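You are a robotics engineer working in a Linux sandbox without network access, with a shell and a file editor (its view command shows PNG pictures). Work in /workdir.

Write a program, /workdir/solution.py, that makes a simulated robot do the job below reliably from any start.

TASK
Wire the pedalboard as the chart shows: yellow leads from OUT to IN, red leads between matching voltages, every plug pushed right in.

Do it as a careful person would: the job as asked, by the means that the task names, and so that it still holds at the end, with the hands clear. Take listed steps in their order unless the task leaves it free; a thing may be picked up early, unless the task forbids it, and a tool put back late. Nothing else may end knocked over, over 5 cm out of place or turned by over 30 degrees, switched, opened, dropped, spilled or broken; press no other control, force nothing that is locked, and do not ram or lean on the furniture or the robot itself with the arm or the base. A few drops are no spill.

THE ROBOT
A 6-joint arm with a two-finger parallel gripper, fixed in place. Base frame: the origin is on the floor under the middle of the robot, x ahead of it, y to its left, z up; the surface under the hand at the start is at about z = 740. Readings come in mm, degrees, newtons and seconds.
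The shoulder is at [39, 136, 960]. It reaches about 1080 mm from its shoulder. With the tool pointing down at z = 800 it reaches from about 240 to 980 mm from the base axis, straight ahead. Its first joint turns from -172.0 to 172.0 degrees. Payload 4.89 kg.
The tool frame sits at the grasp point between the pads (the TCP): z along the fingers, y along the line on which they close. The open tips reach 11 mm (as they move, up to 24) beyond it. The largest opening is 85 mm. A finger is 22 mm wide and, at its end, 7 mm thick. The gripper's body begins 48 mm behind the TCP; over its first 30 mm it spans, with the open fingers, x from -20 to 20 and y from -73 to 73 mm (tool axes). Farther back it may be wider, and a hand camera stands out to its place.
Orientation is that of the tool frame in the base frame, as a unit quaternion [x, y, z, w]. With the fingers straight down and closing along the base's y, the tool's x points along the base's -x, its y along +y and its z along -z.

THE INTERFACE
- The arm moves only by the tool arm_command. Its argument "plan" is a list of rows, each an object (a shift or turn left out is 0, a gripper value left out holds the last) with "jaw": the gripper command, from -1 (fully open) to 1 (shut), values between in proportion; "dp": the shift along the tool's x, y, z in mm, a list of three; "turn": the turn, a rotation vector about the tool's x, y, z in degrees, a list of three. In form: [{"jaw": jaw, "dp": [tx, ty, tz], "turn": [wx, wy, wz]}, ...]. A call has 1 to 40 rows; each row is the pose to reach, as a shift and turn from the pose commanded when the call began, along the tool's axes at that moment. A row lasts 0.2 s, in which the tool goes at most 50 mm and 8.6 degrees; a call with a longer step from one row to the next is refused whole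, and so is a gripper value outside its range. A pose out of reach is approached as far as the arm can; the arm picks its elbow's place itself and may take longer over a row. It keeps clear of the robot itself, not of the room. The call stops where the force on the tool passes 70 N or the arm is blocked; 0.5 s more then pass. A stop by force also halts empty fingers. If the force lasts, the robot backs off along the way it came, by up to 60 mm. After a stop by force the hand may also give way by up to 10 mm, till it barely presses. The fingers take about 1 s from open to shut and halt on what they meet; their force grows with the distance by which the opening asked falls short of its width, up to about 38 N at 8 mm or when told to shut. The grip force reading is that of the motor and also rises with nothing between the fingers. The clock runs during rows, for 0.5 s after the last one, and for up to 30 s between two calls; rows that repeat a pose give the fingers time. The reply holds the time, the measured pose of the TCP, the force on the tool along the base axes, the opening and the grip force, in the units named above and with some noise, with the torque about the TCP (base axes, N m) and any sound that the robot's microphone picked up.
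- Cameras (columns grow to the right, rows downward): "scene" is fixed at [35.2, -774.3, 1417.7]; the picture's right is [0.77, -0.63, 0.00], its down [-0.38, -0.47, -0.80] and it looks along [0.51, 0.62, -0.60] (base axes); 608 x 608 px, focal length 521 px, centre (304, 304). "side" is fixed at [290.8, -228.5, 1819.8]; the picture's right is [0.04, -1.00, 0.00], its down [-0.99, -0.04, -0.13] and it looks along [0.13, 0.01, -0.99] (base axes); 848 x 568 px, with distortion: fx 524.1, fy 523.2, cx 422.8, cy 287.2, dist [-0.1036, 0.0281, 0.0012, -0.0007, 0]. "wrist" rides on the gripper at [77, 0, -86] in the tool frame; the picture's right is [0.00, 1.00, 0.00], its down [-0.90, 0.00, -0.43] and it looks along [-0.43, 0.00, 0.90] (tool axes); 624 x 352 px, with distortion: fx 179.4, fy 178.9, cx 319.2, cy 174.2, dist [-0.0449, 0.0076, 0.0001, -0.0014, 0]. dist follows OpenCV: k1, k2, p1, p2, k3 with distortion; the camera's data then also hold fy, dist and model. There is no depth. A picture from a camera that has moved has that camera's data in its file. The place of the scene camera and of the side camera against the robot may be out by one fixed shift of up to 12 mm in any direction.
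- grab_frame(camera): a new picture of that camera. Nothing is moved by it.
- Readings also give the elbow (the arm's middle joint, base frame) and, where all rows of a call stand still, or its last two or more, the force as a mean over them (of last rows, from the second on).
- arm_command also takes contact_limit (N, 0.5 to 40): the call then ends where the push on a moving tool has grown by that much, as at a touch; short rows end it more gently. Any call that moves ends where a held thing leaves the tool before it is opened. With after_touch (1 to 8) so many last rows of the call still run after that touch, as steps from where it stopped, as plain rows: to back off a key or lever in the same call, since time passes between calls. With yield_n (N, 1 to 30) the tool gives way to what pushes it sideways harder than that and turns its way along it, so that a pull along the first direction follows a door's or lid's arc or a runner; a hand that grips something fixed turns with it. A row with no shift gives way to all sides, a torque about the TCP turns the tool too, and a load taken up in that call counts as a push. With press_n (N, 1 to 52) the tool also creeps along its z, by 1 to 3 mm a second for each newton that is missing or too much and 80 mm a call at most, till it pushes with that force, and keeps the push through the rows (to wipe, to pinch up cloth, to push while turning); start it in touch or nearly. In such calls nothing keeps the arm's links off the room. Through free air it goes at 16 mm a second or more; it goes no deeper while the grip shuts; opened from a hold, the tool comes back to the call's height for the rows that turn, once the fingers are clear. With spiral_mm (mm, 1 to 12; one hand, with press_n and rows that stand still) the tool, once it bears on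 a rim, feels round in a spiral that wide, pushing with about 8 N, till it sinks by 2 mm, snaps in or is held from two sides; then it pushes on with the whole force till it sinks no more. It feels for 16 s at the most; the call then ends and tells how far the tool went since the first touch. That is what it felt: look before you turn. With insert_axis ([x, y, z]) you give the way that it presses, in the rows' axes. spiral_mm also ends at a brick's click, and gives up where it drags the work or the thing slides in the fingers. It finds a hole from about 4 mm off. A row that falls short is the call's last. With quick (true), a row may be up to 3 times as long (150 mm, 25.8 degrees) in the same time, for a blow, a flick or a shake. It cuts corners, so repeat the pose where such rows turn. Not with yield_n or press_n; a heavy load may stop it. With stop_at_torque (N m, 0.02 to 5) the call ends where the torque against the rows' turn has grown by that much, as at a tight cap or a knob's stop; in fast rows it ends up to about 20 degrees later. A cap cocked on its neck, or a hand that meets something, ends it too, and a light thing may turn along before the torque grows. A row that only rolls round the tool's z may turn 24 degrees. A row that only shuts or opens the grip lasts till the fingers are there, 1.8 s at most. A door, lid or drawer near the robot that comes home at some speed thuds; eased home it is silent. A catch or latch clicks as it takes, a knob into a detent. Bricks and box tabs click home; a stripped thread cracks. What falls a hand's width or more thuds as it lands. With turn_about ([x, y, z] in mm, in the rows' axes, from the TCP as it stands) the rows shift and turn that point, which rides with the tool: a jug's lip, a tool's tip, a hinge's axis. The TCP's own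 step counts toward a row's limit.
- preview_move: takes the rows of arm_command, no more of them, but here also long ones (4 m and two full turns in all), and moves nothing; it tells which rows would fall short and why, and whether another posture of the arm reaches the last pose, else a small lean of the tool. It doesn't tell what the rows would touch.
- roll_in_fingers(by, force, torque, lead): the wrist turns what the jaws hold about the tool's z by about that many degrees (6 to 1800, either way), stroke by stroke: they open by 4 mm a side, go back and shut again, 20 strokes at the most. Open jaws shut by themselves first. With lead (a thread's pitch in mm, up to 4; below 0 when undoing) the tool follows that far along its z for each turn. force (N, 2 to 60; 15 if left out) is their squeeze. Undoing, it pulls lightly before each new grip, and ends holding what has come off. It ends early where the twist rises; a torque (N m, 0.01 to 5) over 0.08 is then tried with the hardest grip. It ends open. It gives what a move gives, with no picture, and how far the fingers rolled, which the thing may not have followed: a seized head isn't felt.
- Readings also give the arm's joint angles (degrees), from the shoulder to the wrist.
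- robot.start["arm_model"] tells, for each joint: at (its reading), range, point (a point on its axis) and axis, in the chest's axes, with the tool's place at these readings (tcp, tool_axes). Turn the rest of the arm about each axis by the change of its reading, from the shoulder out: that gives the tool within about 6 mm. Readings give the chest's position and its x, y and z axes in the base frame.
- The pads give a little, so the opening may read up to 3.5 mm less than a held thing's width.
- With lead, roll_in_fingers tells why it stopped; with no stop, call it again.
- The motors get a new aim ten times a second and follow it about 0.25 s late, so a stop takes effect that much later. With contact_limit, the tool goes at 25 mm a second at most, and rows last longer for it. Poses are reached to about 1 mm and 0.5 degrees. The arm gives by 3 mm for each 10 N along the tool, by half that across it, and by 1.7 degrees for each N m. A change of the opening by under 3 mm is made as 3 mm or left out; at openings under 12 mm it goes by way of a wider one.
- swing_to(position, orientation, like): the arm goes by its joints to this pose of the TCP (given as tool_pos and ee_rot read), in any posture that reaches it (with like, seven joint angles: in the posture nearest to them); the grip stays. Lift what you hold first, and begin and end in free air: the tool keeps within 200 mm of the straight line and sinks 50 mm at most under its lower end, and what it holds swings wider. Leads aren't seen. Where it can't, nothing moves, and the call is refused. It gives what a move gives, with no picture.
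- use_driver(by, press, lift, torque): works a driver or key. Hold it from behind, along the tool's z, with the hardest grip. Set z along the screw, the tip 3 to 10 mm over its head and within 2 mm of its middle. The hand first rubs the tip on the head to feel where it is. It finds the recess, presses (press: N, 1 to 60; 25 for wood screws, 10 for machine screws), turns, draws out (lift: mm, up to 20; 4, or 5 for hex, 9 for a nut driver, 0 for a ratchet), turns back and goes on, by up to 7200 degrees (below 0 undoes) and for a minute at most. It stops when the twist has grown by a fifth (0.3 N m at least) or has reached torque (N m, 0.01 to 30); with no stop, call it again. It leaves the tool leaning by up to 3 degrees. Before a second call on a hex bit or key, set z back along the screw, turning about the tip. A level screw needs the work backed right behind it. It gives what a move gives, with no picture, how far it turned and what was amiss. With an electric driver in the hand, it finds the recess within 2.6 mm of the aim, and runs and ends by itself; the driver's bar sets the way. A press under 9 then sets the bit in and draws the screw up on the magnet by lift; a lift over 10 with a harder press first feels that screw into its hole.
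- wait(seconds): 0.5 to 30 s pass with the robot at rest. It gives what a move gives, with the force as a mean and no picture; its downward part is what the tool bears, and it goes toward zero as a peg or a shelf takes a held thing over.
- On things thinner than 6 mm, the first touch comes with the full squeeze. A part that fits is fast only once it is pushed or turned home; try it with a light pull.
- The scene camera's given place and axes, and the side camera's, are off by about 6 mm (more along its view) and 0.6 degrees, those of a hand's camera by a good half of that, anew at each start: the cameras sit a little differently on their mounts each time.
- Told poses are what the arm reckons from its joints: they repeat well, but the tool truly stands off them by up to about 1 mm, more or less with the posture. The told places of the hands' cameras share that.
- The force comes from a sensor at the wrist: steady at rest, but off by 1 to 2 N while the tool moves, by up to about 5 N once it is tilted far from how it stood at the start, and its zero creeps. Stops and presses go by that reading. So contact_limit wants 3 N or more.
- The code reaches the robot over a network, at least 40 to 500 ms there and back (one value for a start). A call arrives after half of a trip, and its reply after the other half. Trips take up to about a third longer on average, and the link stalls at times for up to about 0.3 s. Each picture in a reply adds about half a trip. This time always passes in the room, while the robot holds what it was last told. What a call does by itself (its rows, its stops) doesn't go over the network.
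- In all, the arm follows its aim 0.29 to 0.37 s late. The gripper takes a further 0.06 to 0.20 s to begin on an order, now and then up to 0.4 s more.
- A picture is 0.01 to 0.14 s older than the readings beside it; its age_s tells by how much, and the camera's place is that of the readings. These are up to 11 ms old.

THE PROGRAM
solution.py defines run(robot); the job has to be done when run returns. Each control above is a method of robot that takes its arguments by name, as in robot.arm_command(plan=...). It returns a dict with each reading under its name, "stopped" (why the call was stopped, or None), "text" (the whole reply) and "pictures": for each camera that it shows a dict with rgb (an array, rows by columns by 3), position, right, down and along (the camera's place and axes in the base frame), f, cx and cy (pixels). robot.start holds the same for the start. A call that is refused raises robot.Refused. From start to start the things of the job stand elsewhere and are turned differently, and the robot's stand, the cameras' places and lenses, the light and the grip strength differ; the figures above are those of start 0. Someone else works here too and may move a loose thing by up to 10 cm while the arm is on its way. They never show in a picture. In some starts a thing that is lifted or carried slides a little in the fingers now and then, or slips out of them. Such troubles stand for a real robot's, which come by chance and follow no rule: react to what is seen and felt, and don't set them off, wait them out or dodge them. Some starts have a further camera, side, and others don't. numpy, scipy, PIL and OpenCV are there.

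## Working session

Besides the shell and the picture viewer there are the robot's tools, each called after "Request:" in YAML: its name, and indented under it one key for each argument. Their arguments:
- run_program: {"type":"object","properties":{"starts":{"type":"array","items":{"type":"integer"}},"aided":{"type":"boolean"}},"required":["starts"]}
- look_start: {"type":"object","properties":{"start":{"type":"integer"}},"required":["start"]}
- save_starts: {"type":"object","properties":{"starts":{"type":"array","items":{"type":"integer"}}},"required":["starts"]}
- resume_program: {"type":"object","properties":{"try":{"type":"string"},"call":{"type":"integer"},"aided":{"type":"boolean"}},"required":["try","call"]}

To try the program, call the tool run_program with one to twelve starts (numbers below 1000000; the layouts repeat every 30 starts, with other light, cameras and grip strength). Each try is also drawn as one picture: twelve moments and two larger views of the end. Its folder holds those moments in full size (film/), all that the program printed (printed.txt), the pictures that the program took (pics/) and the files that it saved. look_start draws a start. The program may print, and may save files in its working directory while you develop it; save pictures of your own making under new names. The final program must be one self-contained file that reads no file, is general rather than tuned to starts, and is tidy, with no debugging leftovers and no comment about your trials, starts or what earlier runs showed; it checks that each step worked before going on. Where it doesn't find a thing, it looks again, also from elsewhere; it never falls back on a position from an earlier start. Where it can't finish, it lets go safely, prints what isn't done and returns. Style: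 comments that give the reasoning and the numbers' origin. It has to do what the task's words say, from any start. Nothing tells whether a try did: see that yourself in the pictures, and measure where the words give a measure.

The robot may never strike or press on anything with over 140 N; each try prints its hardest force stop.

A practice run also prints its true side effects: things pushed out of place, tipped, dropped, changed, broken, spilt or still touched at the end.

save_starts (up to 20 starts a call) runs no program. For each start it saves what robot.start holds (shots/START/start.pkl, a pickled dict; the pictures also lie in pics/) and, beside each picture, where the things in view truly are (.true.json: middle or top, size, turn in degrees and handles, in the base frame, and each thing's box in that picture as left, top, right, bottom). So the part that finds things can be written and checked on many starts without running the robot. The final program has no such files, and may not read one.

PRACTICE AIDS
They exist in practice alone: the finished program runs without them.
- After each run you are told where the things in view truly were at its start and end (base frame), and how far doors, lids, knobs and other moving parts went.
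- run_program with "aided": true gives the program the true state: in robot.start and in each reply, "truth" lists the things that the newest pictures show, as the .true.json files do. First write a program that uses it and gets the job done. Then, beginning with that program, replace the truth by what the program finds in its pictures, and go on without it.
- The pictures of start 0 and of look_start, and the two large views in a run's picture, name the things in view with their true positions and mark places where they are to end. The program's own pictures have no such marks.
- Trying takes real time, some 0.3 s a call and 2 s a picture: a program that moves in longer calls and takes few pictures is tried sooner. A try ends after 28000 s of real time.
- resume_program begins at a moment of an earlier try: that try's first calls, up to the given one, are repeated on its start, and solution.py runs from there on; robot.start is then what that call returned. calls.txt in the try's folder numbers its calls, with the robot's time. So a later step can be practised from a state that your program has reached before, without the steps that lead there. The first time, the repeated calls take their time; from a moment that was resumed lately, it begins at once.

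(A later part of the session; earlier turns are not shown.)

```bash
cd /workdir; wc -l src/*.py; cat build.sh
```

```text
  108 src/00_head.py
  201 src/10_board.py
  308 src/20_plugs.py
  229 src/30_model.py
  227 src/35_plan.py
   80 src/40_arm.py
  570 src/50_job.py
   35 src/dev.py
 1758 total
#!/bin/bash
# build.sh [driver]  : dev build ; build.sh final : without DEV lines
cd /workdir
if [ "$1" = final ]; then cat src/[0-9]*.py | grep -v '# DEV$' > solution.py
else cat src/[0-9]*.py src/dev.py $1 > solution.py; fi
python3 -m py_compile solution.py
```

```bash
cd /workdir; cat src/00_head.py src/10_board.py
```

```text
"""Wire the pedalboard: three yellow patch leads and four red power leads.

Lengths are in mm and angles in degrees. Board coordinates have their origin in the middle of the
pedals' row of sockets, u to the right along that row, v to the back and the third axis up.
"""
import itertools
from collections import namedtuple
from contextlib import suppress
from dataclasses import dataclass

import cv2
import numpy as np
from scipy.optimize import least_squares
from scipy.spatial.transform import Rotation

UP = np.array([0.0, 0.0, 1.0])

# ---------------------------------------------------------------------------------------------
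# The things. Sizes are measured in calibrated pictures of the hand camera.
# ---------------------------------------------------------------------------------------------
TABLE_Z = 740.0
BOARD_HEIGHT = 65.5             # table to the tops of the pedals and of the battery pack
PLATE_HEIGHT = 14.0             # the black plate under them
PEDALS = {'ECHO': -158.4, 'TREMOLO': -52.8, 'DRIVE': 52.8, 'FUZZ': 158.4}     # u of each middle
OUTLETS = {'18V': -90.0, '15V': -30.0, '12V': 30.0, '9V': 90.0}
OUTLET_V = 77.0
SOCKETS = {f'{pedal} {name}': (u + du, 0.0) for pedal, u in PEDALS.items()
           for name, du in (('OUT', -30.0), ('DC', 0.0), ('IN', 30.0))}
SOCKETS.update({name: (u, OUTLET_V) for name, u in OUTLETS.items()})

# What the chart shows, in the order of work. The patch leads come first, as the limp power leads
# would cover their jacks. The outlets are filled from the left, as the hand leans over those to
# the right. Of each power lead, the socket from which its free end reaches the table comes first.
PATCHES = [('ECHO IN', 'TREMOLO OUT'), ('TREMOLO IN', 'DRIVE OUT'), ('DRIVE IN', 'FUZZ OUT')]
FEEDS = [('18V', 'DRIVE DC'), ('15V', 'TREMOLO DC'), ('ECHO DC', '12V'), ('FUZZ DC', '9V')]

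CHART_HALF_WIDTH, CHART_LENGTH, CHART_LEAN = 210.0, 297.0, 30.0      # an A3 card, leaning back

RGB = {'blue': (40, 85, 180), 'orange': (225, 120, 35), 'green': (60, 145, 55),
       'red': (190, 35, 35), 'grey': (175, 178, 182), 'black': (45, 45, 48),
       'wood': (190, 165, 120), 'white': (200, 198, 192)}
PEDAL_COLOURS = ('blue', 'orange', 'green', 'red')


@dataclass(frozen=True)
class Kind:
    """A kind of lead. Each plug is a metal pin, a coloured barrel and a black boot, in a line."""
    colour: str
    radius: float
    barrel: float
    pin: float
    boot: float
    cord: float
    hang: float     # how far below the TCP the other plug ends when one is held up


YELLOW = Kind('yellow', 7.0, 30.0, 30.0, 10.0, 185.0, 110.0)
RED = Kind('red', 6.0, 26.0, 10.0, 10.0, 290.0, 275.0)


def unit(v):
    v = np.asarray(v, float)
    return v / np.maximum(np.linalg.norm(v, axis=-1, keepdims=True), 1e-9)


def heading(azimuth):
    """The level direction at this angle from the base's x."""
    a = np.radians(azimuth)
    return np.stack([np.cos(a), np.sin(a), np.zeros_like(a)], -1)


def azimuth_of(v):
    return np.degrees(np.arctan2(v[..., 1], v[..., 0]))


def wrap(angle):
    return (angle + 180.0) % 360.0 - 180.0


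def axes(z, x):
    """The right-handed frame with this z, and its x as near as can be to the one given."""
    z = unit(z)
    x = unit(x - np.sum(x * z, -1, keepdims=True) * z)
    return np.stack([x, np.cross(z, x), z], -1)


def grid(*ranges):
    return np.array(list(itertools.product(*ranges)), float)


class Frame:
    """An upright frame (the board's or the chart's); facing is the azimuth of its v."""

    def __init__(self, origin, facing):
        self.origin, self.facing = np.array(origin, float), float(facing)
        self.u, self.v = heading(facing - 90.0), heading(facing)
        self.rot = np.stack([self.u, self.v, UP], 1)

    def to_base(self, points):
        return np.asarray(points, float) @ self.rot.T + self.origin

    def to_local(self, points):
        return (np.asarray(points, float) - self.origin) @ self.rot

    def socket(self, name):
        return self.to_base([*SOCKETS[name], 0.0])


# ---------------------------------------------------------------------------------------------
# Pictures, and finding the board and the chart in them.
# ---------------------------------------------------------------------------------------------
class View:
    """A picture with its camera. correction: a shift and a turn of the camera in its own axes.

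    hand is the tool's pose and the fingers' opening, if the camera rides on it.
    """

    def __init__(self, picture, hand=None, correction=np.zeros(6), gains=1.0):
        self.rgb = np.asarray(picture['rgb'], np.float32)
        self.hand, self.gains = hand, gains
        self.focal = np.array([picture['f'], picture.get('fy', picture['f'])])
        self.centre = np.array([picture['cx'], picture['cy']])
        self.dist = picture.get('dist', np.zeros(5))
        self.told_position = np.array(picture['position'], float)
        told = np.stack([picture['right'], picture['down'], picture['along']], 1)
        self.told_rot = Rotation.from_matrix(told).as_matrix()
        self.cache = {}
        self.correct(correction)

    def correct(self, correction):
        self.position = self.told_position + self.told_rot @ correction[:3]
        self.rot = self.told_rot @ Rotation.from_rotvec(correction[3:], degrees=True).as_matrix()

    def project(self, points):
        """Pixels of points in the base frame; far outside the picture if they are behind it."""
        local = (np.asarray(points) - self.position) @ self.rot
        depth = np.maximum(local[..., 2], 1.0)
        x, y = local[..., 0] / depth, local[..., 1] / depth
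        k1, k2, p1, p2, k3 = self.dist
        r2 = np.minimum(x * x + y * y, 6.0)
        gain = 1 + r2 * (k1 + r2 * (k2 + r2 * k3))
        xd = x * gain + 2 * p1 * x * y + p2 * (r2 + 2 * x * x)
        yd = y * gain + p1 * (r2 + 2 * y * y) + 2 * p2 * x * y
        return np.stack([xd, yd], -1) * self.focal + self.centre

    def shows(self, pixels):
        """Which pixels are in the picture, and not behind the fingers or the palm."""
        col, row = pixels[..., 0], pixels[..., 1]
        height, width = self.rgb.shape[:2]
        inside = (col > 1) & (col < width - 2) & (row > 1) & (row < height - 2)
        if self.hand is not None:
            (position, rot), opening = self.hand
            corners = [(PAD, side * opening / 2, tip_reach(opening)) for side in (-1, 1)]
            left, right = self.project(position + corners @ rot.T)
            down = row - min(left[1], right[1]) + 4
            aside = np.abs(col - (left[0] + right[0]) / 2) - (right[0] - left[0]) / 2
            # Each finger widens from its tip, faster from its knuckle on; then comes the palm.
            finger = 22 + 0.6 * down + 2.0 * np.maximum(down - 40 + opening / 4, 0)
            inside &= (down < 0) | (aside > finger) | (aside < 0) & (down < 85)
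        return inside


def sample(image, pixels):
    """Bilinear values of an image at pixels given in an array of any shape."""
    flat = np.clip(pixels.reshape(-1, 2), -9, 9999).astype(np.float32)
    count, width = len(flat), min(max(len(flat), 1), 4096)      # remap wants sides under 32767
    flat = np.pad(flat, ((0, -count % width), (0, 0))).reshape(-1, width, 2)
    values = cv2.remap(image, flat, None, cv2.INTER_LINEAR, borderMode=cv2.BORDER_REPLICATE)
    return values.reshape((-1,) + image.shape[2:])[:count].reshape(pixels.shape[:-1] + image.shape[2:])


def tints(rgb):
    """Two opponent colours and a little of the brightness: hardly changed by light or glare."""
    r, g, b = np.moveaxis(np.asarray(rgb, np.float32), -1, 0)
    total = r + g + b + 60
    return np.stack([(r - g) / total, (g - b) / total, 0.15 * np.log(total)], -1)


def board_pattern():
    """Points on and round the board, and their colours."""
    spots = []
    for u, colour in zip(PEDALS.values(), PEDAL_COLOURS):
        spots += [((u + du, v, 0), colour) for du in (-34, 0, 34) for v in (-92, -60, -32, 8)]
    spots += [((u, v, 0), 'grey') for u in (-120, -60, 0, 60, 120) for v in (52, 85)]
    plate = PLATE_HEIGHT - BOARD_HEIGHT
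    spots += [((u, v, plate), 'black') for u in (-200, -170, 170, 200) for v in (65, 90)]
    spots += [((u, v, -BOARD_HEIGHT), 'wood') for u, v in
              [(-260, 80), (260, 80), (-190, 125), (-190, -135), (0, -135), (190, -135)]]
    return np.array([p for p, _ in spots], float), tints([RGB[c] for _, c in spots])


def chart_pattern():
    """Points on the chart, given across it and up its slope, and their colours."""
    spots = []
    for u, colour in zip((-141, -47, 47, 141), PEDAL_COLOURS):
        spots += [((u + du, s), colour) for du in (-30, 0, 30) for s in (68, 100, 136)]
    spots += [((u, s), 'white') for u in (-198, 198) for s in (20, 100, 180, 240)]
    spots += [((u, s), 'white') for u in (-140, -47, 47, 140) for s in (35, 185)]
    lean = np.radians(CHART_LEAN)
    points = [(u, s * np.sin(lean), s * np.cos(lean)) for (u, s), _ in spots]
    return np.array(points), tints([RGB[c] for _, c in spots])


def pattern_match(views, pattern, poses, z, blur):
    """How well the pattern fits at each pose (x, y, facing): correlations, summed over views."""
    points, wanted = pattern
    u, v = heading(poses[:, 2] - 90.0), heading(poses[:, 2])
    places = points[:, :1] * u[:, None] + points[:, 1:2] * v[:, None]
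    places[..., :2] += poses[:, None, :2]
    places[..., 2] = z + points[:, 2]
    total = np.zeros(len(poses))
    for view in views:
        distance = np.linalg.norm(places[len(poses) // 2].mean(0) - view.position)
        image = tints(cv2.GaussianBlur(view.rgb, (0, 0), max(0.7, blur * view.focal[0] / distance)))
        pixels = view.project(places)
        weight = view.shows(pixels)[..., None].astype(np.float32)
        count = weight.sum(1, keepdims=True) + 1e-6
        seen = sample(image, pixels)
        seen = (seen - (seen * weight).sum(1, keepdims=True) / count) * weight
        model = (wanted - (wanted * weight).sum(1, keepdims=True) / count) * weight
        scale = np.sqrt(((seen ** 2).sum((1, 2)) + 0.3) * (wanted.var(0).sum() * len(wanted)))
        total += (seen * model).sum((1, 2)) / scale
    return total


def find_pattern(views, pattern, z, xs, ys, facings):
    """The best pose of a pattern in a coarse grid of poses, refined twice; and how well it fits."""
    poses = grid(xs, ys, facings)
    step = np.array([xs[1] - xs[0], ys[1] - ys[0], facings[1] - facings[0]], float)
    for _ in range(3):
        parts = np.array_split(poses, 1 + len(poses) // 4000)
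        scores = np.concatenate([pattern_match(views, pattern, part, z, max(step[0] / 4, 2.0))
                                 for part in parts])
        best = poses[np.argmax(scores)]
        step = step / 3
        poses = best + grid(*[range(-3, 4)] * 3) * step
    quality = max(pattern_match([view], pattern, best[None], z, 2.0)[0] for view in views)
    return Frame([best[0], best[1], z], best[2]), quality


def find_board(views):
    """Searches all of the table that the arm can work on."""
    return find_pattern(views, board_pattern(), TABLE_Z + BOARD_HEIGHT, np.arange(380, 921, 24),
                        np.arange(-560, 441, 24), np.arange(-40, 41, 10))


def find_chart(views, board):
    """The chart stands somewhere behind the board."""
    x, y = board.origin[:2]
    return find_pattern(views, chart_pattern(), TABLE_Z, np.arange(x + 70, x + 480, 24),
                        np.arange(y - 500, y + 400, 24), np.arange(-40, 41, 10))


def spot_sockets(view, board, names, reach):
    """Pixels of the open sockets within reach (mm) of their expected places: {name: pixel}.

    The surroundings of each socket are redrawn as if seen from above, where it is a dark disc
    (in a bright ring, if it is a jack) that a template finds to a fraction of a pixel.
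    """
    cell, half = 0.5, 14
    span = half + int(reach / cell)
    steps = np.arange(-span, span + 1) * cell
    across, along = np.meshgrid(steps, steps)
    radius = np.hypot(across, along)[span - half:span + half + 1, span - half:span + half + 1]
    template = np.clip((radius - 3.3) / 2 + 0.5, 0, 1).astype(np.float32)
    grey = view.rgb.max(-1)
    found = {}
    for name in names:
        middle = board.socket(name)
        sight = unit(view.position - middle)
        pixels = view.project(middle + across[..., None] * board.u + along[..., None] * board.v)
        if sight[2] < 0.55 or not view.shows(pixels).all():      # too slanted, or hidden
            continue
        match = cv2.matchTemplate(sample(grey, pixels), template, cv2.TM_CCOEFF_NORMED)
        row, col = np.unravel_index(np.argmax(match), match.shape)
        if match[row, col] < 0.6 or min(row, col) < 1 or max(row, col) > len(match) - 2:
            continue
        offset = []
        for index, (a, b, c) in ((col, match[row, col - 1:col + 2]), (row, match[row - 1:row + 2, col])):
            offset.append((index + 0.5 * (a - c) / min(a - 2 * b + c, -1e-6) + half - span) * cell)
        found[name] = view.project(middle + offset[0] * board.u + offset[1] * board.v)
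    return found


def calibrate(views, board):
    """The board's pose and the hand camera's mounting error together, from the sockets in views.

    Returns the board, the camera's correction, the number of sightings and their median misfit.
    """
    guess = np.concatenate([board.origin, [board.facing], np.zeros(6)])
    prior = np.array([3.0, 3.0, 3.0, 0.5, 0.5, 0.5]) / 0.3      # its usual size, per pixel of noise
    for reach in (11, 5, 3):
        sightings = [spot_sockets(view, board, SOCKETS, reach) for view in views]

        def misfit(values):
            frame, errors = Frame(values[:3], values[3]), [values[4:] / prior]
            for view, found in zip(views, sightings):
                view.correct(values[4:])
                if found:
                    places = np.array([frame.socket(name) for name in found])
                    errors.append((view.project(places) - list(found.values())).ravel())
            return np.concatenate(errors)

        guess = least_squares(misfit, guess, loss='soft_l1', f_scale=0.5).x
        errors = np.abs(misfit(guess)[6:])
        board = Frame(guess[:3], guess[3])
    return board, guess[4:], len(errors) // 2, np.median(errors) if len(errors) else np.inf
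```

```bash
cd /workdir; cat src/20_plugs.py src/30_model.py
```

```text
# ---------------------------------------------------------------------------------------------
# Finding plugs.
# ---------------------------------------------------------------------------------------------
@dataclass(eq=False)
class Plug:
    """middle is the middle of the barrel, axis points to the pin."""
    kind: Kind
    middle: np.ndarray
    axis: np.ndarray
    quality: float = 1.0

    @property
    def face(self):
        return self.middle + self.kind.barrel / 2 * self.axis

    @property
    def tip(self):
        return self.face + self.kind.pin * self.axis

    @property
    def tail(self):
        return self.middle - (self.kind.barrel / 2 + self.kind.boot) * self.axis

    def moved(self, by):
        return Plug(self.kind, self.middle + by, self.axis, self.quality)

    def to_base(self, pose):
        return Plug(self.kind, pose[0] + pose[1] @ self.middle, pose[1] @ self.axis, self.quality)

    def to_tool(self, pose):
        return Plug(self.kind, (self.middle - pose[0]) @ pose[1], self.axis @ pose[1], self.quality)


def apart(plug, other):
    """Whether these are two plugs, and not two sightings of one."""
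    return np.linalg.norm(plug.middle - other.middle) > 10


def white_balance(views, board):
    """Gains that take a camera's colour cast off, judged by the bare table round the board."""
    spots = board.to_base(grid(np.arange(-380, 381, 20), np.arange(-130, 180, 20), [-BOARD_HEIGHT]))
    spots = spots[box_distance(board.to_local(spots), (0, 0, -BOARD_HEIGHT), (240, 130, 1)) > 0]
    colours = []
    for view in views:
        pixels = view.project(spots)
        colours.append(sample(view.rgb, pixels[view.shows(pixels)]))
    colours = np.concatenate(colours) + 1.0
    wood = np.median(colours / colours[:, 1:2], 0)
    return (np.array(RGB['wood']) / RGB['wood'][1] / wood).astype(np.float32)


def ramp(values, low, high):
    return np.clip((values - low) / (high - low), 0, 1)


def colour_map(view, kind):
    """For each pixel: how much it has the lead's colour, and how much the boot's (both 0 to 1).

    Ratios are used, so that shade doesn't matter. Each ramp runs from what the table or the
    orange pedal give to what the lead gives.
    """
    if kind not in view.cache:
        r, g, b = np.moveaxis(view.rgb * view.gains, -1, 0)
        bright = np.maximum(np.maximum(r, g), b)
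        scale = bright + 12
        if kind is YELLOW:
            colour = ramp((np.minimum(r, g) - b) / scale, 0.30, 0.54) * ramp(g / (r + 1), 0.62, 0.72)
        else:
            colour = ramp((r - np.maximum(g, b)) / scale, 0.22, 0.55) * ramp((g - b) / scale, 0.32, 0.22)
        around = cv2.GaussianBlur(cv2.dilate(bright, np.ones((9, 9))), (0, 0), 3)
        dark = ramp(bright / (around + 1), 0.7, 0.35) * (1 - colour)
        view.cache[kind] = np.stack([colour, dark], -1).astype(np.float32)
    return view.cache[kind]


def plug_quality(views, kind, middles, directions):
    """How much like a plug the pictures look at these poses: about 1 for a real one.

    The barrel has to be coloured and the strips beside it and past its ends not, and the boot
    and the cord's start have to be where they belong.
    """
    half, r = kind.barrel / 2, kind.radius
    barrel = grid(np.linspace(-half + 3, half - 3, 5), (-0.55 * r, 0, 0.55 * r))
    sides = grid(np.linspace(-half + 2, half - 2, 4), (-r - 2.5, r + 2.5))
    ends = grid((-half - 5, half + 5), (-0.7 * r, 0, 0.7 * r))
    boot = grid((-half - 5, -half - 7.5), (0,))
    cord = grid((-half - kind.boot - 3, -half - kind.boot - 6), (0,))
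    spots = np.concatenate([barrel, sides, ends, boot, cord])
    splits = np.cumsum([len(barrel), len(sides), len(ends), len(boot)])
    total, count, worst = 0.0, 0, 9.0
    for view in views:
        across = unit(np.cross(directions, middles - view.position))
        pixels = view.project(middles[..., None, :] + spots[:, :1] * directions[..., None, :]
                              + spots[:, 1:] * across[..., None, :])
        inner, beside, past, black, thin = (part.mean(-2) for part in
                                            np.split(sample(colour_map(view, kind), pixels), splits, -2))
        score = (0.7 * (inner[..., 0] - beside[..., 0] - 0.7 * past[..., 0])
                 + inner[..., 0] * (0.2 * black[..., 1] + 0.15 * thin[..., 0]))
        shown = view.shows(pixels[..., :len(barrel), :]).all(-1)
        total, count = total + score * shown, count + shown
        worst = np.minimum(worst, np.where(shown, score, 9.0))
    return np.where(count >= min(len(views), 2), 0.7 * total / np.maximum(count, 1) + 0.3 * worst, 0.0)


def pixel_rays(view, pixels):
    """Unit rays through pixels, in the base frame."""
    matrix = np.array([[view.focal[0], 0, view.centre[0]], [0, view.focal[1], view.centre[1]], [0, 0, 1]])
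    flat = cv2.undistortPoints(pixels.reshape(-1, 1, 2).astype(float), matrix, np.asarray(view.dist))[:, 0]
    return unit(np.column_stack([flat, np.ones(len(flat))])) @ view.rot.T


def outline_misfit(plug, view, rays, seen):
    """The barrel and the boot, drawn with soft edges along these rays, less what is seen there."""
    kind, offset = plug.kind, plug.middle - view.position
    cosine = rays @ plug.axis
    sine = np.sqrt(np.maximum(1 - cosine ** 2, 0.02))
    aside = np.abs(np.cross(rays, plug.axis) @ offset) / sine       # from the axis to each ray
    along = (cosine * (rays @ offset) - offset @ plug.axis) / sine ** 2
    soft = 2.5 * np.linalg.norm(offset) / view.focal[0]             # edges are 2.5 pixels wide

    def cylinder(middle, half, radius):
        bulge = np.sqrt(np.maximum(radius ** 2 - aside ** 2, 0)) * np.abs(cosine)
        past_end = (np.abs(along - middle) - half) * sine - bulge
        return ramp(radius - aside, -soft / 2, soft / 2) * ramp(-past_end, -soft / 2, soft / 2)

    barrel = cylinder(0.0, kind.barrel / 2, kind.radius)
    boot = cylinder(-(kind.barrel + kind.boot) / 2, kind.boot / 2, 0.55 * kind.radius) * (1 - barrel)
    return np.concatenate([barrel - seen[:, 0], 0.4 * (boot - seen[:, 1])])


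def fit_plug(views, plug, moves, turns, stiffness=0.02):
    """Fits a plug to its outline, moving it only along the moves and turning it toward the turns."""
    kind, data = plug.kind, []
    for view in views:
        ends = view.project(np.array([plug.face, plug.tail]))
        reach = (kind.radius + 5) * view.focal[0] / np.linalg.norm(plug.middle - view.position) * 1.3
        low, high = (ends.min(0) - reach).astype(int), (ends.max(0) + reach).astype(int)
        if view.shows(view.project(plug.middle)) and (high - low).max() < 250:
            pixels = np.stack(np.meshgrid(*map(np.arange, low, high)), -1).reshape(-1, 2).astype(float)
            pixels = pixels[(segment_distance(pixels, *ends) < reach) & view.shows(pixels)]
            data.append((view, pixel_rays(view, pixels), sample(colour_map(view, kind), pixels)))
    if not data:
        return Plug(kind, plug.middle, plug.axis, 0.0)

    def posed(values):      # a turn is counted as mm at 20 mm from the middle
        return Plug(kind, plug.middle + values[:len(moves)] @ moves,
                    unit(plug.axis + values[len(moves):] @ turns / 20.0))

    def misfit(values):
        return np.concatenate([outline_misfit(posed(values), *d) for d in data] + [stiffness * values])

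    fitted = posed(least_squares(lambda x: misfit(x - 10), np.full(len(moves) + len(turns), 10.0),
                                 diff_step=0.01, xtol=1e-3, ftol=1e-4, max_nfev=20).x - 10)
    fitted.quality = float(plug_quality(views, kind, fitted.middle, fitted.axis))
    return fitted


def fit_free(views, plug):
    across = axes(plug.axis, np.array([0.6, 0.48, 0.64])).T[:2]
    return fit_plug(views, plug, np.eye(3), across)


def fit_lying(views, plug):
    return fit_plug(views, plug, np.eye(3)[:2], unit(np.cross(plug.axis, UP))[None])


def barrel_outline(view, plug):
    """Pixels on a barrel's outline, as seen from its cord's side, and the way outward at each."""
    half, radius = plug.kind.barrel / 2, plug.kind.radius
    frame = axes(plug.axis, view.position - plug.middle)
    sides = grid((-87, 87), np.linspace(4 - half, half - 4, 8))       # angle round it, place along it
    rims = np.concatenate([grid((-45, -30, -15, 15, 30, 45), (half,)), grid((115, 125, 235, 245), (-half,))])

    def pixels_of(spots):
        return view.project(plug.middle + (radius * heading(spots[:, 0]) + spots[:, 1:] * UP) @ frame.T)

    pixels = pixels_of(np.concatenate([sides, rims]))
    normals = unit((pixels_of(np.concatenate([sides + (0, 0.1), rims + (1, 0)])) - pixels)[:, ::-1] * (1, -1))
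    return pixels, normals * np.sign(np.sum(normals * (pixels - view.project(plug.middle)), 1))[:, None]


def fit_hanging(view, plug):
    """A hanging plug from one view. Its size tells its distance, so its edges are measured finely:
    each from how the colour passes from inside to outside, which blur doesn't shift."""
    across = axes(plug.axis, view.position - plug.middle).T[:2]
    toward = unit((view.position - plug.middle) * (1, 1, 0))
    steps, values = np.linspace(-3, 3, 25), np.zeros(5)

    def posed(values):
        return Plug(plug.kind, plug.middle + values[:3], unit(plug.axis + values[3:] @ across / 20), plug.quality)

    for _ in range(4):
        pixels, normals = barrel_outline(view, posed(values))
        profile = sample(view.rgb, pixels[:, None] + steps[:, None] * normals[:, None])
        outside = profile[:, -4:].mean(1)
        contrast = profile[:, :4].mean(1) - outside
        inside = np.sum((profile.mean(1) - outside) * contrast, 1) / (np.sum(contrast ** 2, 1) + 1)
        edges = pixels + normals * ((inside - 0.5) * 6.25 + 0.3)[:, None]       # 0.3: its dim border
        weights = np.minimum(np.linalg.norm(contrast, axis=1) / 100, 1) * view.shows(pixels)

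        def misfit(values):     # it hardly leans toward the camera or away from it
            errors = np.sum((barrel_outline(view, posed(values))[0] - edges) * normals, 1)
            return np.append(weights * errors, 10 * posed(values).axis @ toward)

        values = least_squares(misfit, values, loss='soft_l1', f_scale=0.3).x
    return posed(values)


def blob_response(views, kind, points):
    """How much there is a blob of the colour, as thick as a barrel, at each point in all views."""
    response, count = np.full(len(points), 9.0), 0
    for view in views:
        pixels = view.project(points)
        shown = view.shows(pixels)
        if shown.any():
            size = kind.radius * view.focal[0] / np.median(np.linalg.norm(points[shown] - view.position, axis=1))
            colour = colour_map(view, kind)[..., 0]
            blobs = cv2.GaussianBlur(colour, (0, 0), 0.8 * size) - cv2.GaussianBlur(colour, (0, 0), 3 * size)
            response = np.where(shown, np.minimum(response, sample(blobs, pixels)), response)
            count = count + shown
    return np.where(count >= min(len(views), 2), response, 0.0)


def find_plugs(views, kind, points, lying, most=12):
    """The plugs whose barrels are near any of the points, the clearest first.

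    If they are taken to be lying on the table, one view will do; otherwise it takes two.
    """
    if lying:
        directions, nudges = heading(np.arange(0.0, 360.0, 10.0)), grid(*[(-4, -2, 0, 2, 4)] * 2, (0,))
    else:
        index = np.arange(240) + 0.5        # evenly over the sphere, on a golden-angle spiral
        height = 1 - index / 120
        directions = heading(137.508 * index) * np.sqrt(1 - height ** 2)[:, None] + height[:, None] * UP
        nudges = np.concatenate([np.zeros((1, 3)), 3.5 * np.eye(3), -3.5 * np.eye(3)])
    response = blob_response(views, kind, points)
    points, response = points[response > 0.2], response[response > 0.2]
    plugs = []
    for _ in range(3 * most):
        if not len(points) or len(plugs) >= most:
            break
        peak = points[np.argmax(response)]
        middles, tried = np.broadcast_arrays((peak + nudges)[:, None], directions[None])
        scores = plug_quality(views, kind, middles, tried)
        best = np.unravel_index(np.argmax(scores), scores.shape)
        spent = np.linalg.norm(points - peak, axis=1) < 11
        if scores[best] > 0.35:
            plug = (fit_lying if lying else fit_free)(views, Plug(kind, middles[best], tried[best]))
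            if plug.quality > 0.5 and all(apart(plug, other) for other in plugs):
                plugs.append(plug)
                spent |= segment_distance(points, plug.face, plug.tail) < kind.radius + 3
        points, response = points[~spent], response[~spent]
    return sorted(plugs, key=lambda p: -p.quality)


def axial_offset(view, plug, reach=14.0):
    """How much farther along its axis a plug is than was thought; None if it isn't there.

    The step from the barrel to the black boot shows on their centre line against any background.
    """
    kind, half = plug.kind, plug.kind.barrel / 2
    sight = view.position - (plug.middle - half * plug.axis)
    frame = axes(plug.axis, sight)
    rim = kind.radius if sight @ plug.axis > 0 else 0.65 * kind.radius    # from behind: the boot's
    step, boot, barrel = 0.25, 20, 32           # 5 mm of the boot and 8 mm of the barrel are compared
    offsets = np.arange(-reach - boot * step, reach + barrel * step, step)
    local = grid((rim,), (-1.2, 0, 1.2), offsets - half).reshape(3, -1, 3)
    pixels = view.project(plug.middle + local @ frame.T)
    r, g, b = (sample(view.rgb, pixels) * view.gains).mean(0).T
    strength = np.minimum(r, g) - b if kind is YELLOW else r - np.maximum(g, b)
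    colour = sample(colour_map(view, kind), pixels)[..., 0].mean(0)
    bright = np.maximum(r, g)
    best = None
    for i in range(boot, len(offsets) - barrel):
        behind, ahead = slice(i - boot, i - 4), slice(i + 4, i + barrel)
        if (colour[ahead].mean() > 0.6 and strength[behind].mean() < 0.45 * strength[ahead].mean()
                and bright[behind].mean() < 0.6 * bright[ahead].mean() and view.shows(pixels[1, i])):
            rise = strength[i:i + 6].mean() - strength[i - 6:i].mean()
            if best is None or rise > best[0]:
                best = rise, offsets[i] - step / 2


def clutter(views, points):
    """For each point: how much of a lead, of either colour, the views show there (0 to 1)."""
    most = np.zeros(points.shape[:-1])
    for view in views:
        pixels = view.project(points)
        for kind in (YELLOW, RED):
            most = np.maximum(most, sample(colour_map(view, kind), pixels)[..., 0] * view.shows(pixels))
    return most


def bare(views, points):
    """For each point: 1 if the last view that shows it has bare table there, 0 if not, else 0.5."""
    result = np.full(points.shape[:-1], 0.5)
    for view in views:
        pixels = view.project(points)
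        unlike = np.abs(tints(sample(view.rgb, pixels) * view.gains) - tints(RGB['wood']))[..., :2].max(-1)
        result = np.where(view.shows(pixels), ramp(unlike, 0.07, 0.04), result)
    return result


def box_points(low, high, step):
    ranges = [np.arange(a, b + 0.1, step) for a, b in zip(low, high)]
    return np.stack(np.meshgrid(*ranges, indexing='ij'), -1).reshape(-1, 3)


# ---------------------------------------------------------------------------------------------
# The arm and the room as shapes, to plan with. Poses are (position, rotation matrix), also stacked.
# ---------------------------------------------------------------------------------------------
# Link lengths, from the joint axes in robot.start['arm_model'].
SHOULDER = np.array([60.0, 0.0, 960.0])
UPPER_ARM, FOREARM, FOREARM_SIDE, WRIST_SIDE, WRIST_LINK, HAND = 425.0, 392.0, 7.0, 134.0, 100.0, 242.0

TIP = 24.0                      # the nearly shut fingers reach this far past the TCP
PAD = 11.0                      # half of a finger's width
OPEN = 85.0
CAMERA = np.array([77.0, 0.0, -86.0])
TOOL_DOWN = np.diag([1.0, -1.0, -1.0])


def hand_rotation(azimuth, pitch, tilt=0.0):
    """The camera on the side azimuth; the fingers swung from straight down toward it by pitch."""
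    angles = np.stack(np.broadcast_arrays(azimuth, tilt, -np.asarray(pitch, float)), -1)
    return Rotation.from_euler('ZXY', angles, degrees=True).as_matrix() @ TOOL_DOWN


class Posture:
    """The arm's elbow-up posture for tool poses, and whether it can take them with room to spare."""

    def __init__(self, position, rot):
        z = rot[..., 2]
        self.wrist = position - HAND * z
        reach = self.wrist - SHOULDER
        radius = np.maximum(np.hypot(reach[..., 0], reach[..., 1]), WRIST_SIDE + 1)
        self.pan = azimuth_of(reach) - np.degrees(np.arcsin(WRIST_SIDE / radius))
        out, side = heading(self.pan), heading(self.pan + 90.0)
        link = unit(np.cross(z, side))
        self.roll = np.degrees(np.arctan2(np.sum(np.cross(-link, rot[..., 0]) * z, -1),
                                          np.sum(-link * rot[..., 0], -1)))
        self.knuckle = self.wrist - WRIST_LINK * link
        self.forearm_end = self.knuckle - (WRIST_SIDE - FOREARM_SIDE) * side
        ahead, above = np.sum((self.knuckle - SHOULDER) * out, -1), self.knuckle[..., 2] - SHOULDER[2]
        self.span = span = np.hypot(ahead, above)
        cosine = (UPPER_ARM ** 2 + span ** 2 - FOREARM ** 2) / (2 * UPPER_ARM * span)
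        rise = np.arctan2(above, ahead) + np.arccos(np.clip(cosine, -1, 1))
        self.elbow = (SHOULDER + FOREARM_SIDE * side
                      + UPPER_ARM * (np.cos(rise)[..., None] * out + np.sin(rise)[..., None] * UP))
        # Folded tighter than 185 mm the wrist meets the shoulder; 817 mm is the stretched arm.
        self.possible = ((span > 185) & (span < 800) & (ahead > 120) & (np.abs(self.roll) < 171)
                         & (np.abs(np.sum(z * side, -1)) < 0.94))

    def balls(self):
        """Centres and radii of balls round the wrist's housings and the forearm."""
        forearm = self.elbow - self.forearm_end
        centres = [self.knuckle, (self.knuckle + self.forearm_end) / 2, (self.knuckle + self.wrist) / 2]
        centres += [self.forearm_end + share * forearm for share in (0.0, 0.2, 0.45)]
        return np.stack(centres, -2), np.array([62.0, 48.0, 48.0, 62.0, 45.0, 45.0])


def tip_reach(opening):
    """The fingers move on an arc: wide open they reach 11 mm past the TCP."""
    return TIP - 13.0 * (max(opening - 10.0, 0.0) / 75.0) ** 2


def hand_balls(opening):
    """Balls (x, y, z, radius) that make up the hand in the tool frame; the first 24 are the pads."""
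    tip, gap = tip_reach(opening), opening / 2
    balls = [(x, s * (gap + 3.5), tip - back, 3.5)
             for s in (-1, 1) for x in (-7.5, 0, 7.5) for back in (3.5, 11, 19, 27)]
    for s in (-1, 1):
        for x in (-1, 1):
            balls += [(5 * x, s * (gap + 8), tip - 38, 8), (6 * x, s * (gap + 14), tip - 52, 13),
                      (7 * x, s * (0.3 * opening + 32), -45, 13),
                      (5 * x, s * (0.12 * opening + 47), -66, 15)]
        balls += [(0, 22 * s, -66, 20), (-47, 7 * s, -103, 19), (-47, 7 * s, -122, 19)]   # palm, box
    balls += [(0, 0, z, 40) for z in (-105, -130, -160, -195)] + [(0, 0, -242, 50), (0, 0, -265, 48)]
    balls += [(82, 0, -97, 21), (64, 0, -117, 12), (48, 0, -134, 12)]                 # camera, stalk
    return np.array(balls, float)


def segment_distance(points, start, end):
    along = end - start
    share = np.clip((points - start) @ along / (along @ along + 1e-9), 0, 1)
    return np.linalg.norm(points - start - share[..., None] * along, axis=-1)


def box_distance(points, middle, half):
    out = np.abs(points - middle) - half
    return np.linalg.norm(np.maximum(out, 0), axis=-1) + np.minimum(out.max(-1), 0)


Clearance = namedtuple('Clearance', 'pads rest table cords')


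class Room:
    """What the arm has to keep clear of."""

    def __init__(self, board, chart):
        self.board, self.chart = board, chart
        self.seated = {}        # socket name: the kind of plug that is home in it

    @property
    def table(self):
        return self.board.origin[2] - BOARD_HEIGHT

    def plug_in(self, name, kind):
        """A plug as it stands when it is home in this socket."""
        return Plug(kind, self.board.socket(name) + kind.barrel / 2 * UP, -UP)

    def board_distance(self, points):
        local = self.board.to_local(points)
        distance = box_distance(local, (0, -3, PLATE_HEIGHT - BOARD_HEIGHT - 10), (214, 107, 10))
        distance = np.minimum(distance, box_distance(local, (0, 68, -30), (130, 25, 30)))
        # The pedals are alike and symmetric, so fold them all onto one half of one.
        local[..., 0] = np.abs(np.abs(np.abs(local[..., 0]) - 105.6) - 52.8)
        distance = np.minimum(distance, box_distance(local, (0, -42.5, -30), (44, 58, 30)))
        distance = np.minimum(distance, box_distance(local, (16, -49, 5), (3, 3, 5)) - 5.5)    # knob
        return np.minimum(distance, box_distance(local, (0, -90, 7), (1, 1, 7)) - 7.5)   # footswitch

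    def chart_distance(self, points):
        """To the wedge that the chart fills, and to the wall, which is no nearer than its foot."""
        u, v, z = np.moveaxis(self.chart.to_local(points), -1, 0)
        lean = np.radians(CHART_LEAN)
        out = np.stack([np.abs(u) - CHART_HALF_WIDTH, z * np.sin(lean) - v * np.cos(lean),
                        z - CHART_LENGTH * np.cos(lean)], -1)
        wedge = np.linalg.norm(np.maximum(out, 0), axis=-1) + np.minimum(out.max(-1), 0)
        foot = self.chart.to_base([[s * CHART_HALF_WIDTH, 185.0, 0] for s in (-1, 1)])
        return np.minimum(wedge - 8.0, foot[:, 0].max() - points[..., 0])     # 8: its pose's error

    def distance(self, points, loose=(), skip=()):
        """To the nearest hard thing above the table: with these loose plugs, without those sockets'."""
        distance = np.minimum(self.board_distance(points), self.chart_distance(points))
        for name, kind in self.seated.items():
            if name not in skip:
                foot = self.board.socket(name)
                distance = np.minimum(distance, segment_distance(
                    points, foot, foot + (kind.barrel + 3) * UP) - kind.radius)
        for plug in loose:
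            distance = np.minimum(distance, segment_distance(points, plug.tip, plug.tail) - plug.kind.radius)
        return distance

    def cord_distance(self, points, skip=()):
        """To the cords of the plugs that are in. They give way, but shouldn't be caught."""
        distance = np.full(points.shape[:-1], 999.0)
        local = self.board.to_local(points)
        for pair in PATCHES:        # the stiff yellow ones stand as arches
            count = sum(name in self.seated for name in pair)
            if count and not set(pair) & set(skip):
                middle = (SOCKETS[pair[0]][0] + SOCKETS[pair[1]][0]) / 2
                half = (26, 6, 45) if count == 2 else (34, 14, 55)
                distance = np.minimum(distance, box_distance(local, (middle, 0, 80), half))
        for name, kind in self.seated.items():      # the red ones bend over just above the boot
            if kind is RED and name not in skip:
                distance = np.minimum(distance, box_distance(local, (*SOCKETS[name], 46), (3, 3, 6)) - 5)
        return distance

    def clearance(self, position, rot, opening, loose=(), skip=()):
        """How far the pads and the rest of the arm keep off hard things, how far the pads are over
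        the table and the hand from the cords; all of it -99 where the arm can't take the pose."""
        balls = hand_balls(opening)
        posture = Posture(position, rot)
        arm_centres, arm_radii = posture.balls()
        hand = position[..., None, :] + balls[:, :3] @ np.swapaxes(rot, -1, -2)
        centres, radii = np.concatenate([hand, arm_centres], -2), np.concatenate([balls[:, 3], arm_radii])
        gaps = self.distance(centres, loose, skip) - radii
        heights = centres[..., 2] - self.table - radii
        found = [gaps[..., :24], np.minimum(gaps, heights)[..., 24:], heights[..., :24],
                 self.cord_distance(hand, skip) - balls[:, 3]]
        return Clearance(*(np.where(posture.possible, part.min(-1), -99.0) for part in found))


def hand_angles(position, rot):
    """hand_rotation's angles, the azimuth in the turn that the last joint's stops allow."""
    azimuth, tilt, pitch = Rotation.from_matrix(rot @ TOOL_DOWN).as_euler('ZXY', degrees=True).T
    posture = Posture(position, rot)
    natural = posture.pan + 180.0 - posture.roll
    return np.stack([natural + wrap(azimuth - natural), -pitch, tilt], -1)


def interpolate(poses, step=45.0, turn=8.0):
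    """Poses along straight legs through those given (the first left out), each a row's worth."""
    positions, rots = [], []
    for (p0, r0), (p1, r1) in zip(poses, poses[1:]):
        a0, a1 = hand_angles(p0, r0), hand_angles(p1, r1)
        count = int(np.ceil(max(np.linalg.norm(p1 - p0) / step, np.linalg.norm(a1 - a0) / turn, 0.1)))
        while True:
            shares = np.arange(count + 1)[:, None] / count
            leg = hand_rotation(*(a0 + shares * (a1 - a0)).T)
            turns = Rotation.from_matrix(np.swapaxes(leg[:-1], 1, 2) @ leg[1:]).magnitude()
            if np.degrees(turns.max()) <= turn + 0.2:
                break
            count += 1
        positions.append((p0 + shares * (p1 - p0))[1:])
        rots.append(leg[1:])
    return np.concatenate(positions), np.concatenate(rots)


def viewpoint(target, distance, azimuth, pitch, tilt=0.0):
    """The pose from which the hand camera sees the target a little clear of the fingertips."""
    rot = hand_rotation(azimuth, pitch, tilt)
    sight = np.array([-np.sin(np.radians(12.0)), 0.0, np.cos(np.radians(12.0))])
    return target - rot @ (CAMERA + distance * sight), rot


def grasp_pose(plug, side, angle, depth):
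    """The hand on a plug: its z at angle to the plug's axis, leaning out to side, camera outmost.

    One corner of each pad passes the axis by depth (on the table that can be the radius at most).
    The other corner is the lowest part of the hand once the plug is upright, so it stays a few
    mm behind the barrel's face.
    """
    sine, cosine = np.sin(np.radians(angle)), np.cos(np.radians(angle))
    z, x = cosine * plug.axis - sine * side, sine * plug.axis + cosine * side
    spare = min(plug.kind.barrel - 23.0, 5.0)
    corner = plug.face - min(2 * PAD * sine + spare, plug.kind.barrel - 5.0) * plug.axis - depth * side
    return corner - TIP * z + PAD * x, axes(z, x)


def upright_pose(held, face, azimuth):
    """The pose that holds a plug pin down with its face at a point, the hand leaning to azimuth."""
    rot = hand_rotation(azimuth, -np.degrees(np.arctan2(held.axis[0], held.axis[2])))
    return face - rot @ held.face, rot


def lying_pose(held, middle, azimuth):
    """The pose that lays a plug flat with its middle at a point, its pin toward azimuth."""
    angle = np.degrees(np.arctan2(held.axis[0], held.axis[2]))
    rot = hand_rotation(azimuth + 180.0 * (angle < 0), np.copysign(90.0, angle) - angle)
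    return middle - rot @ held.middle, rot


def shifted(pose, by):
    return pose[0] + by, pose[1]
```

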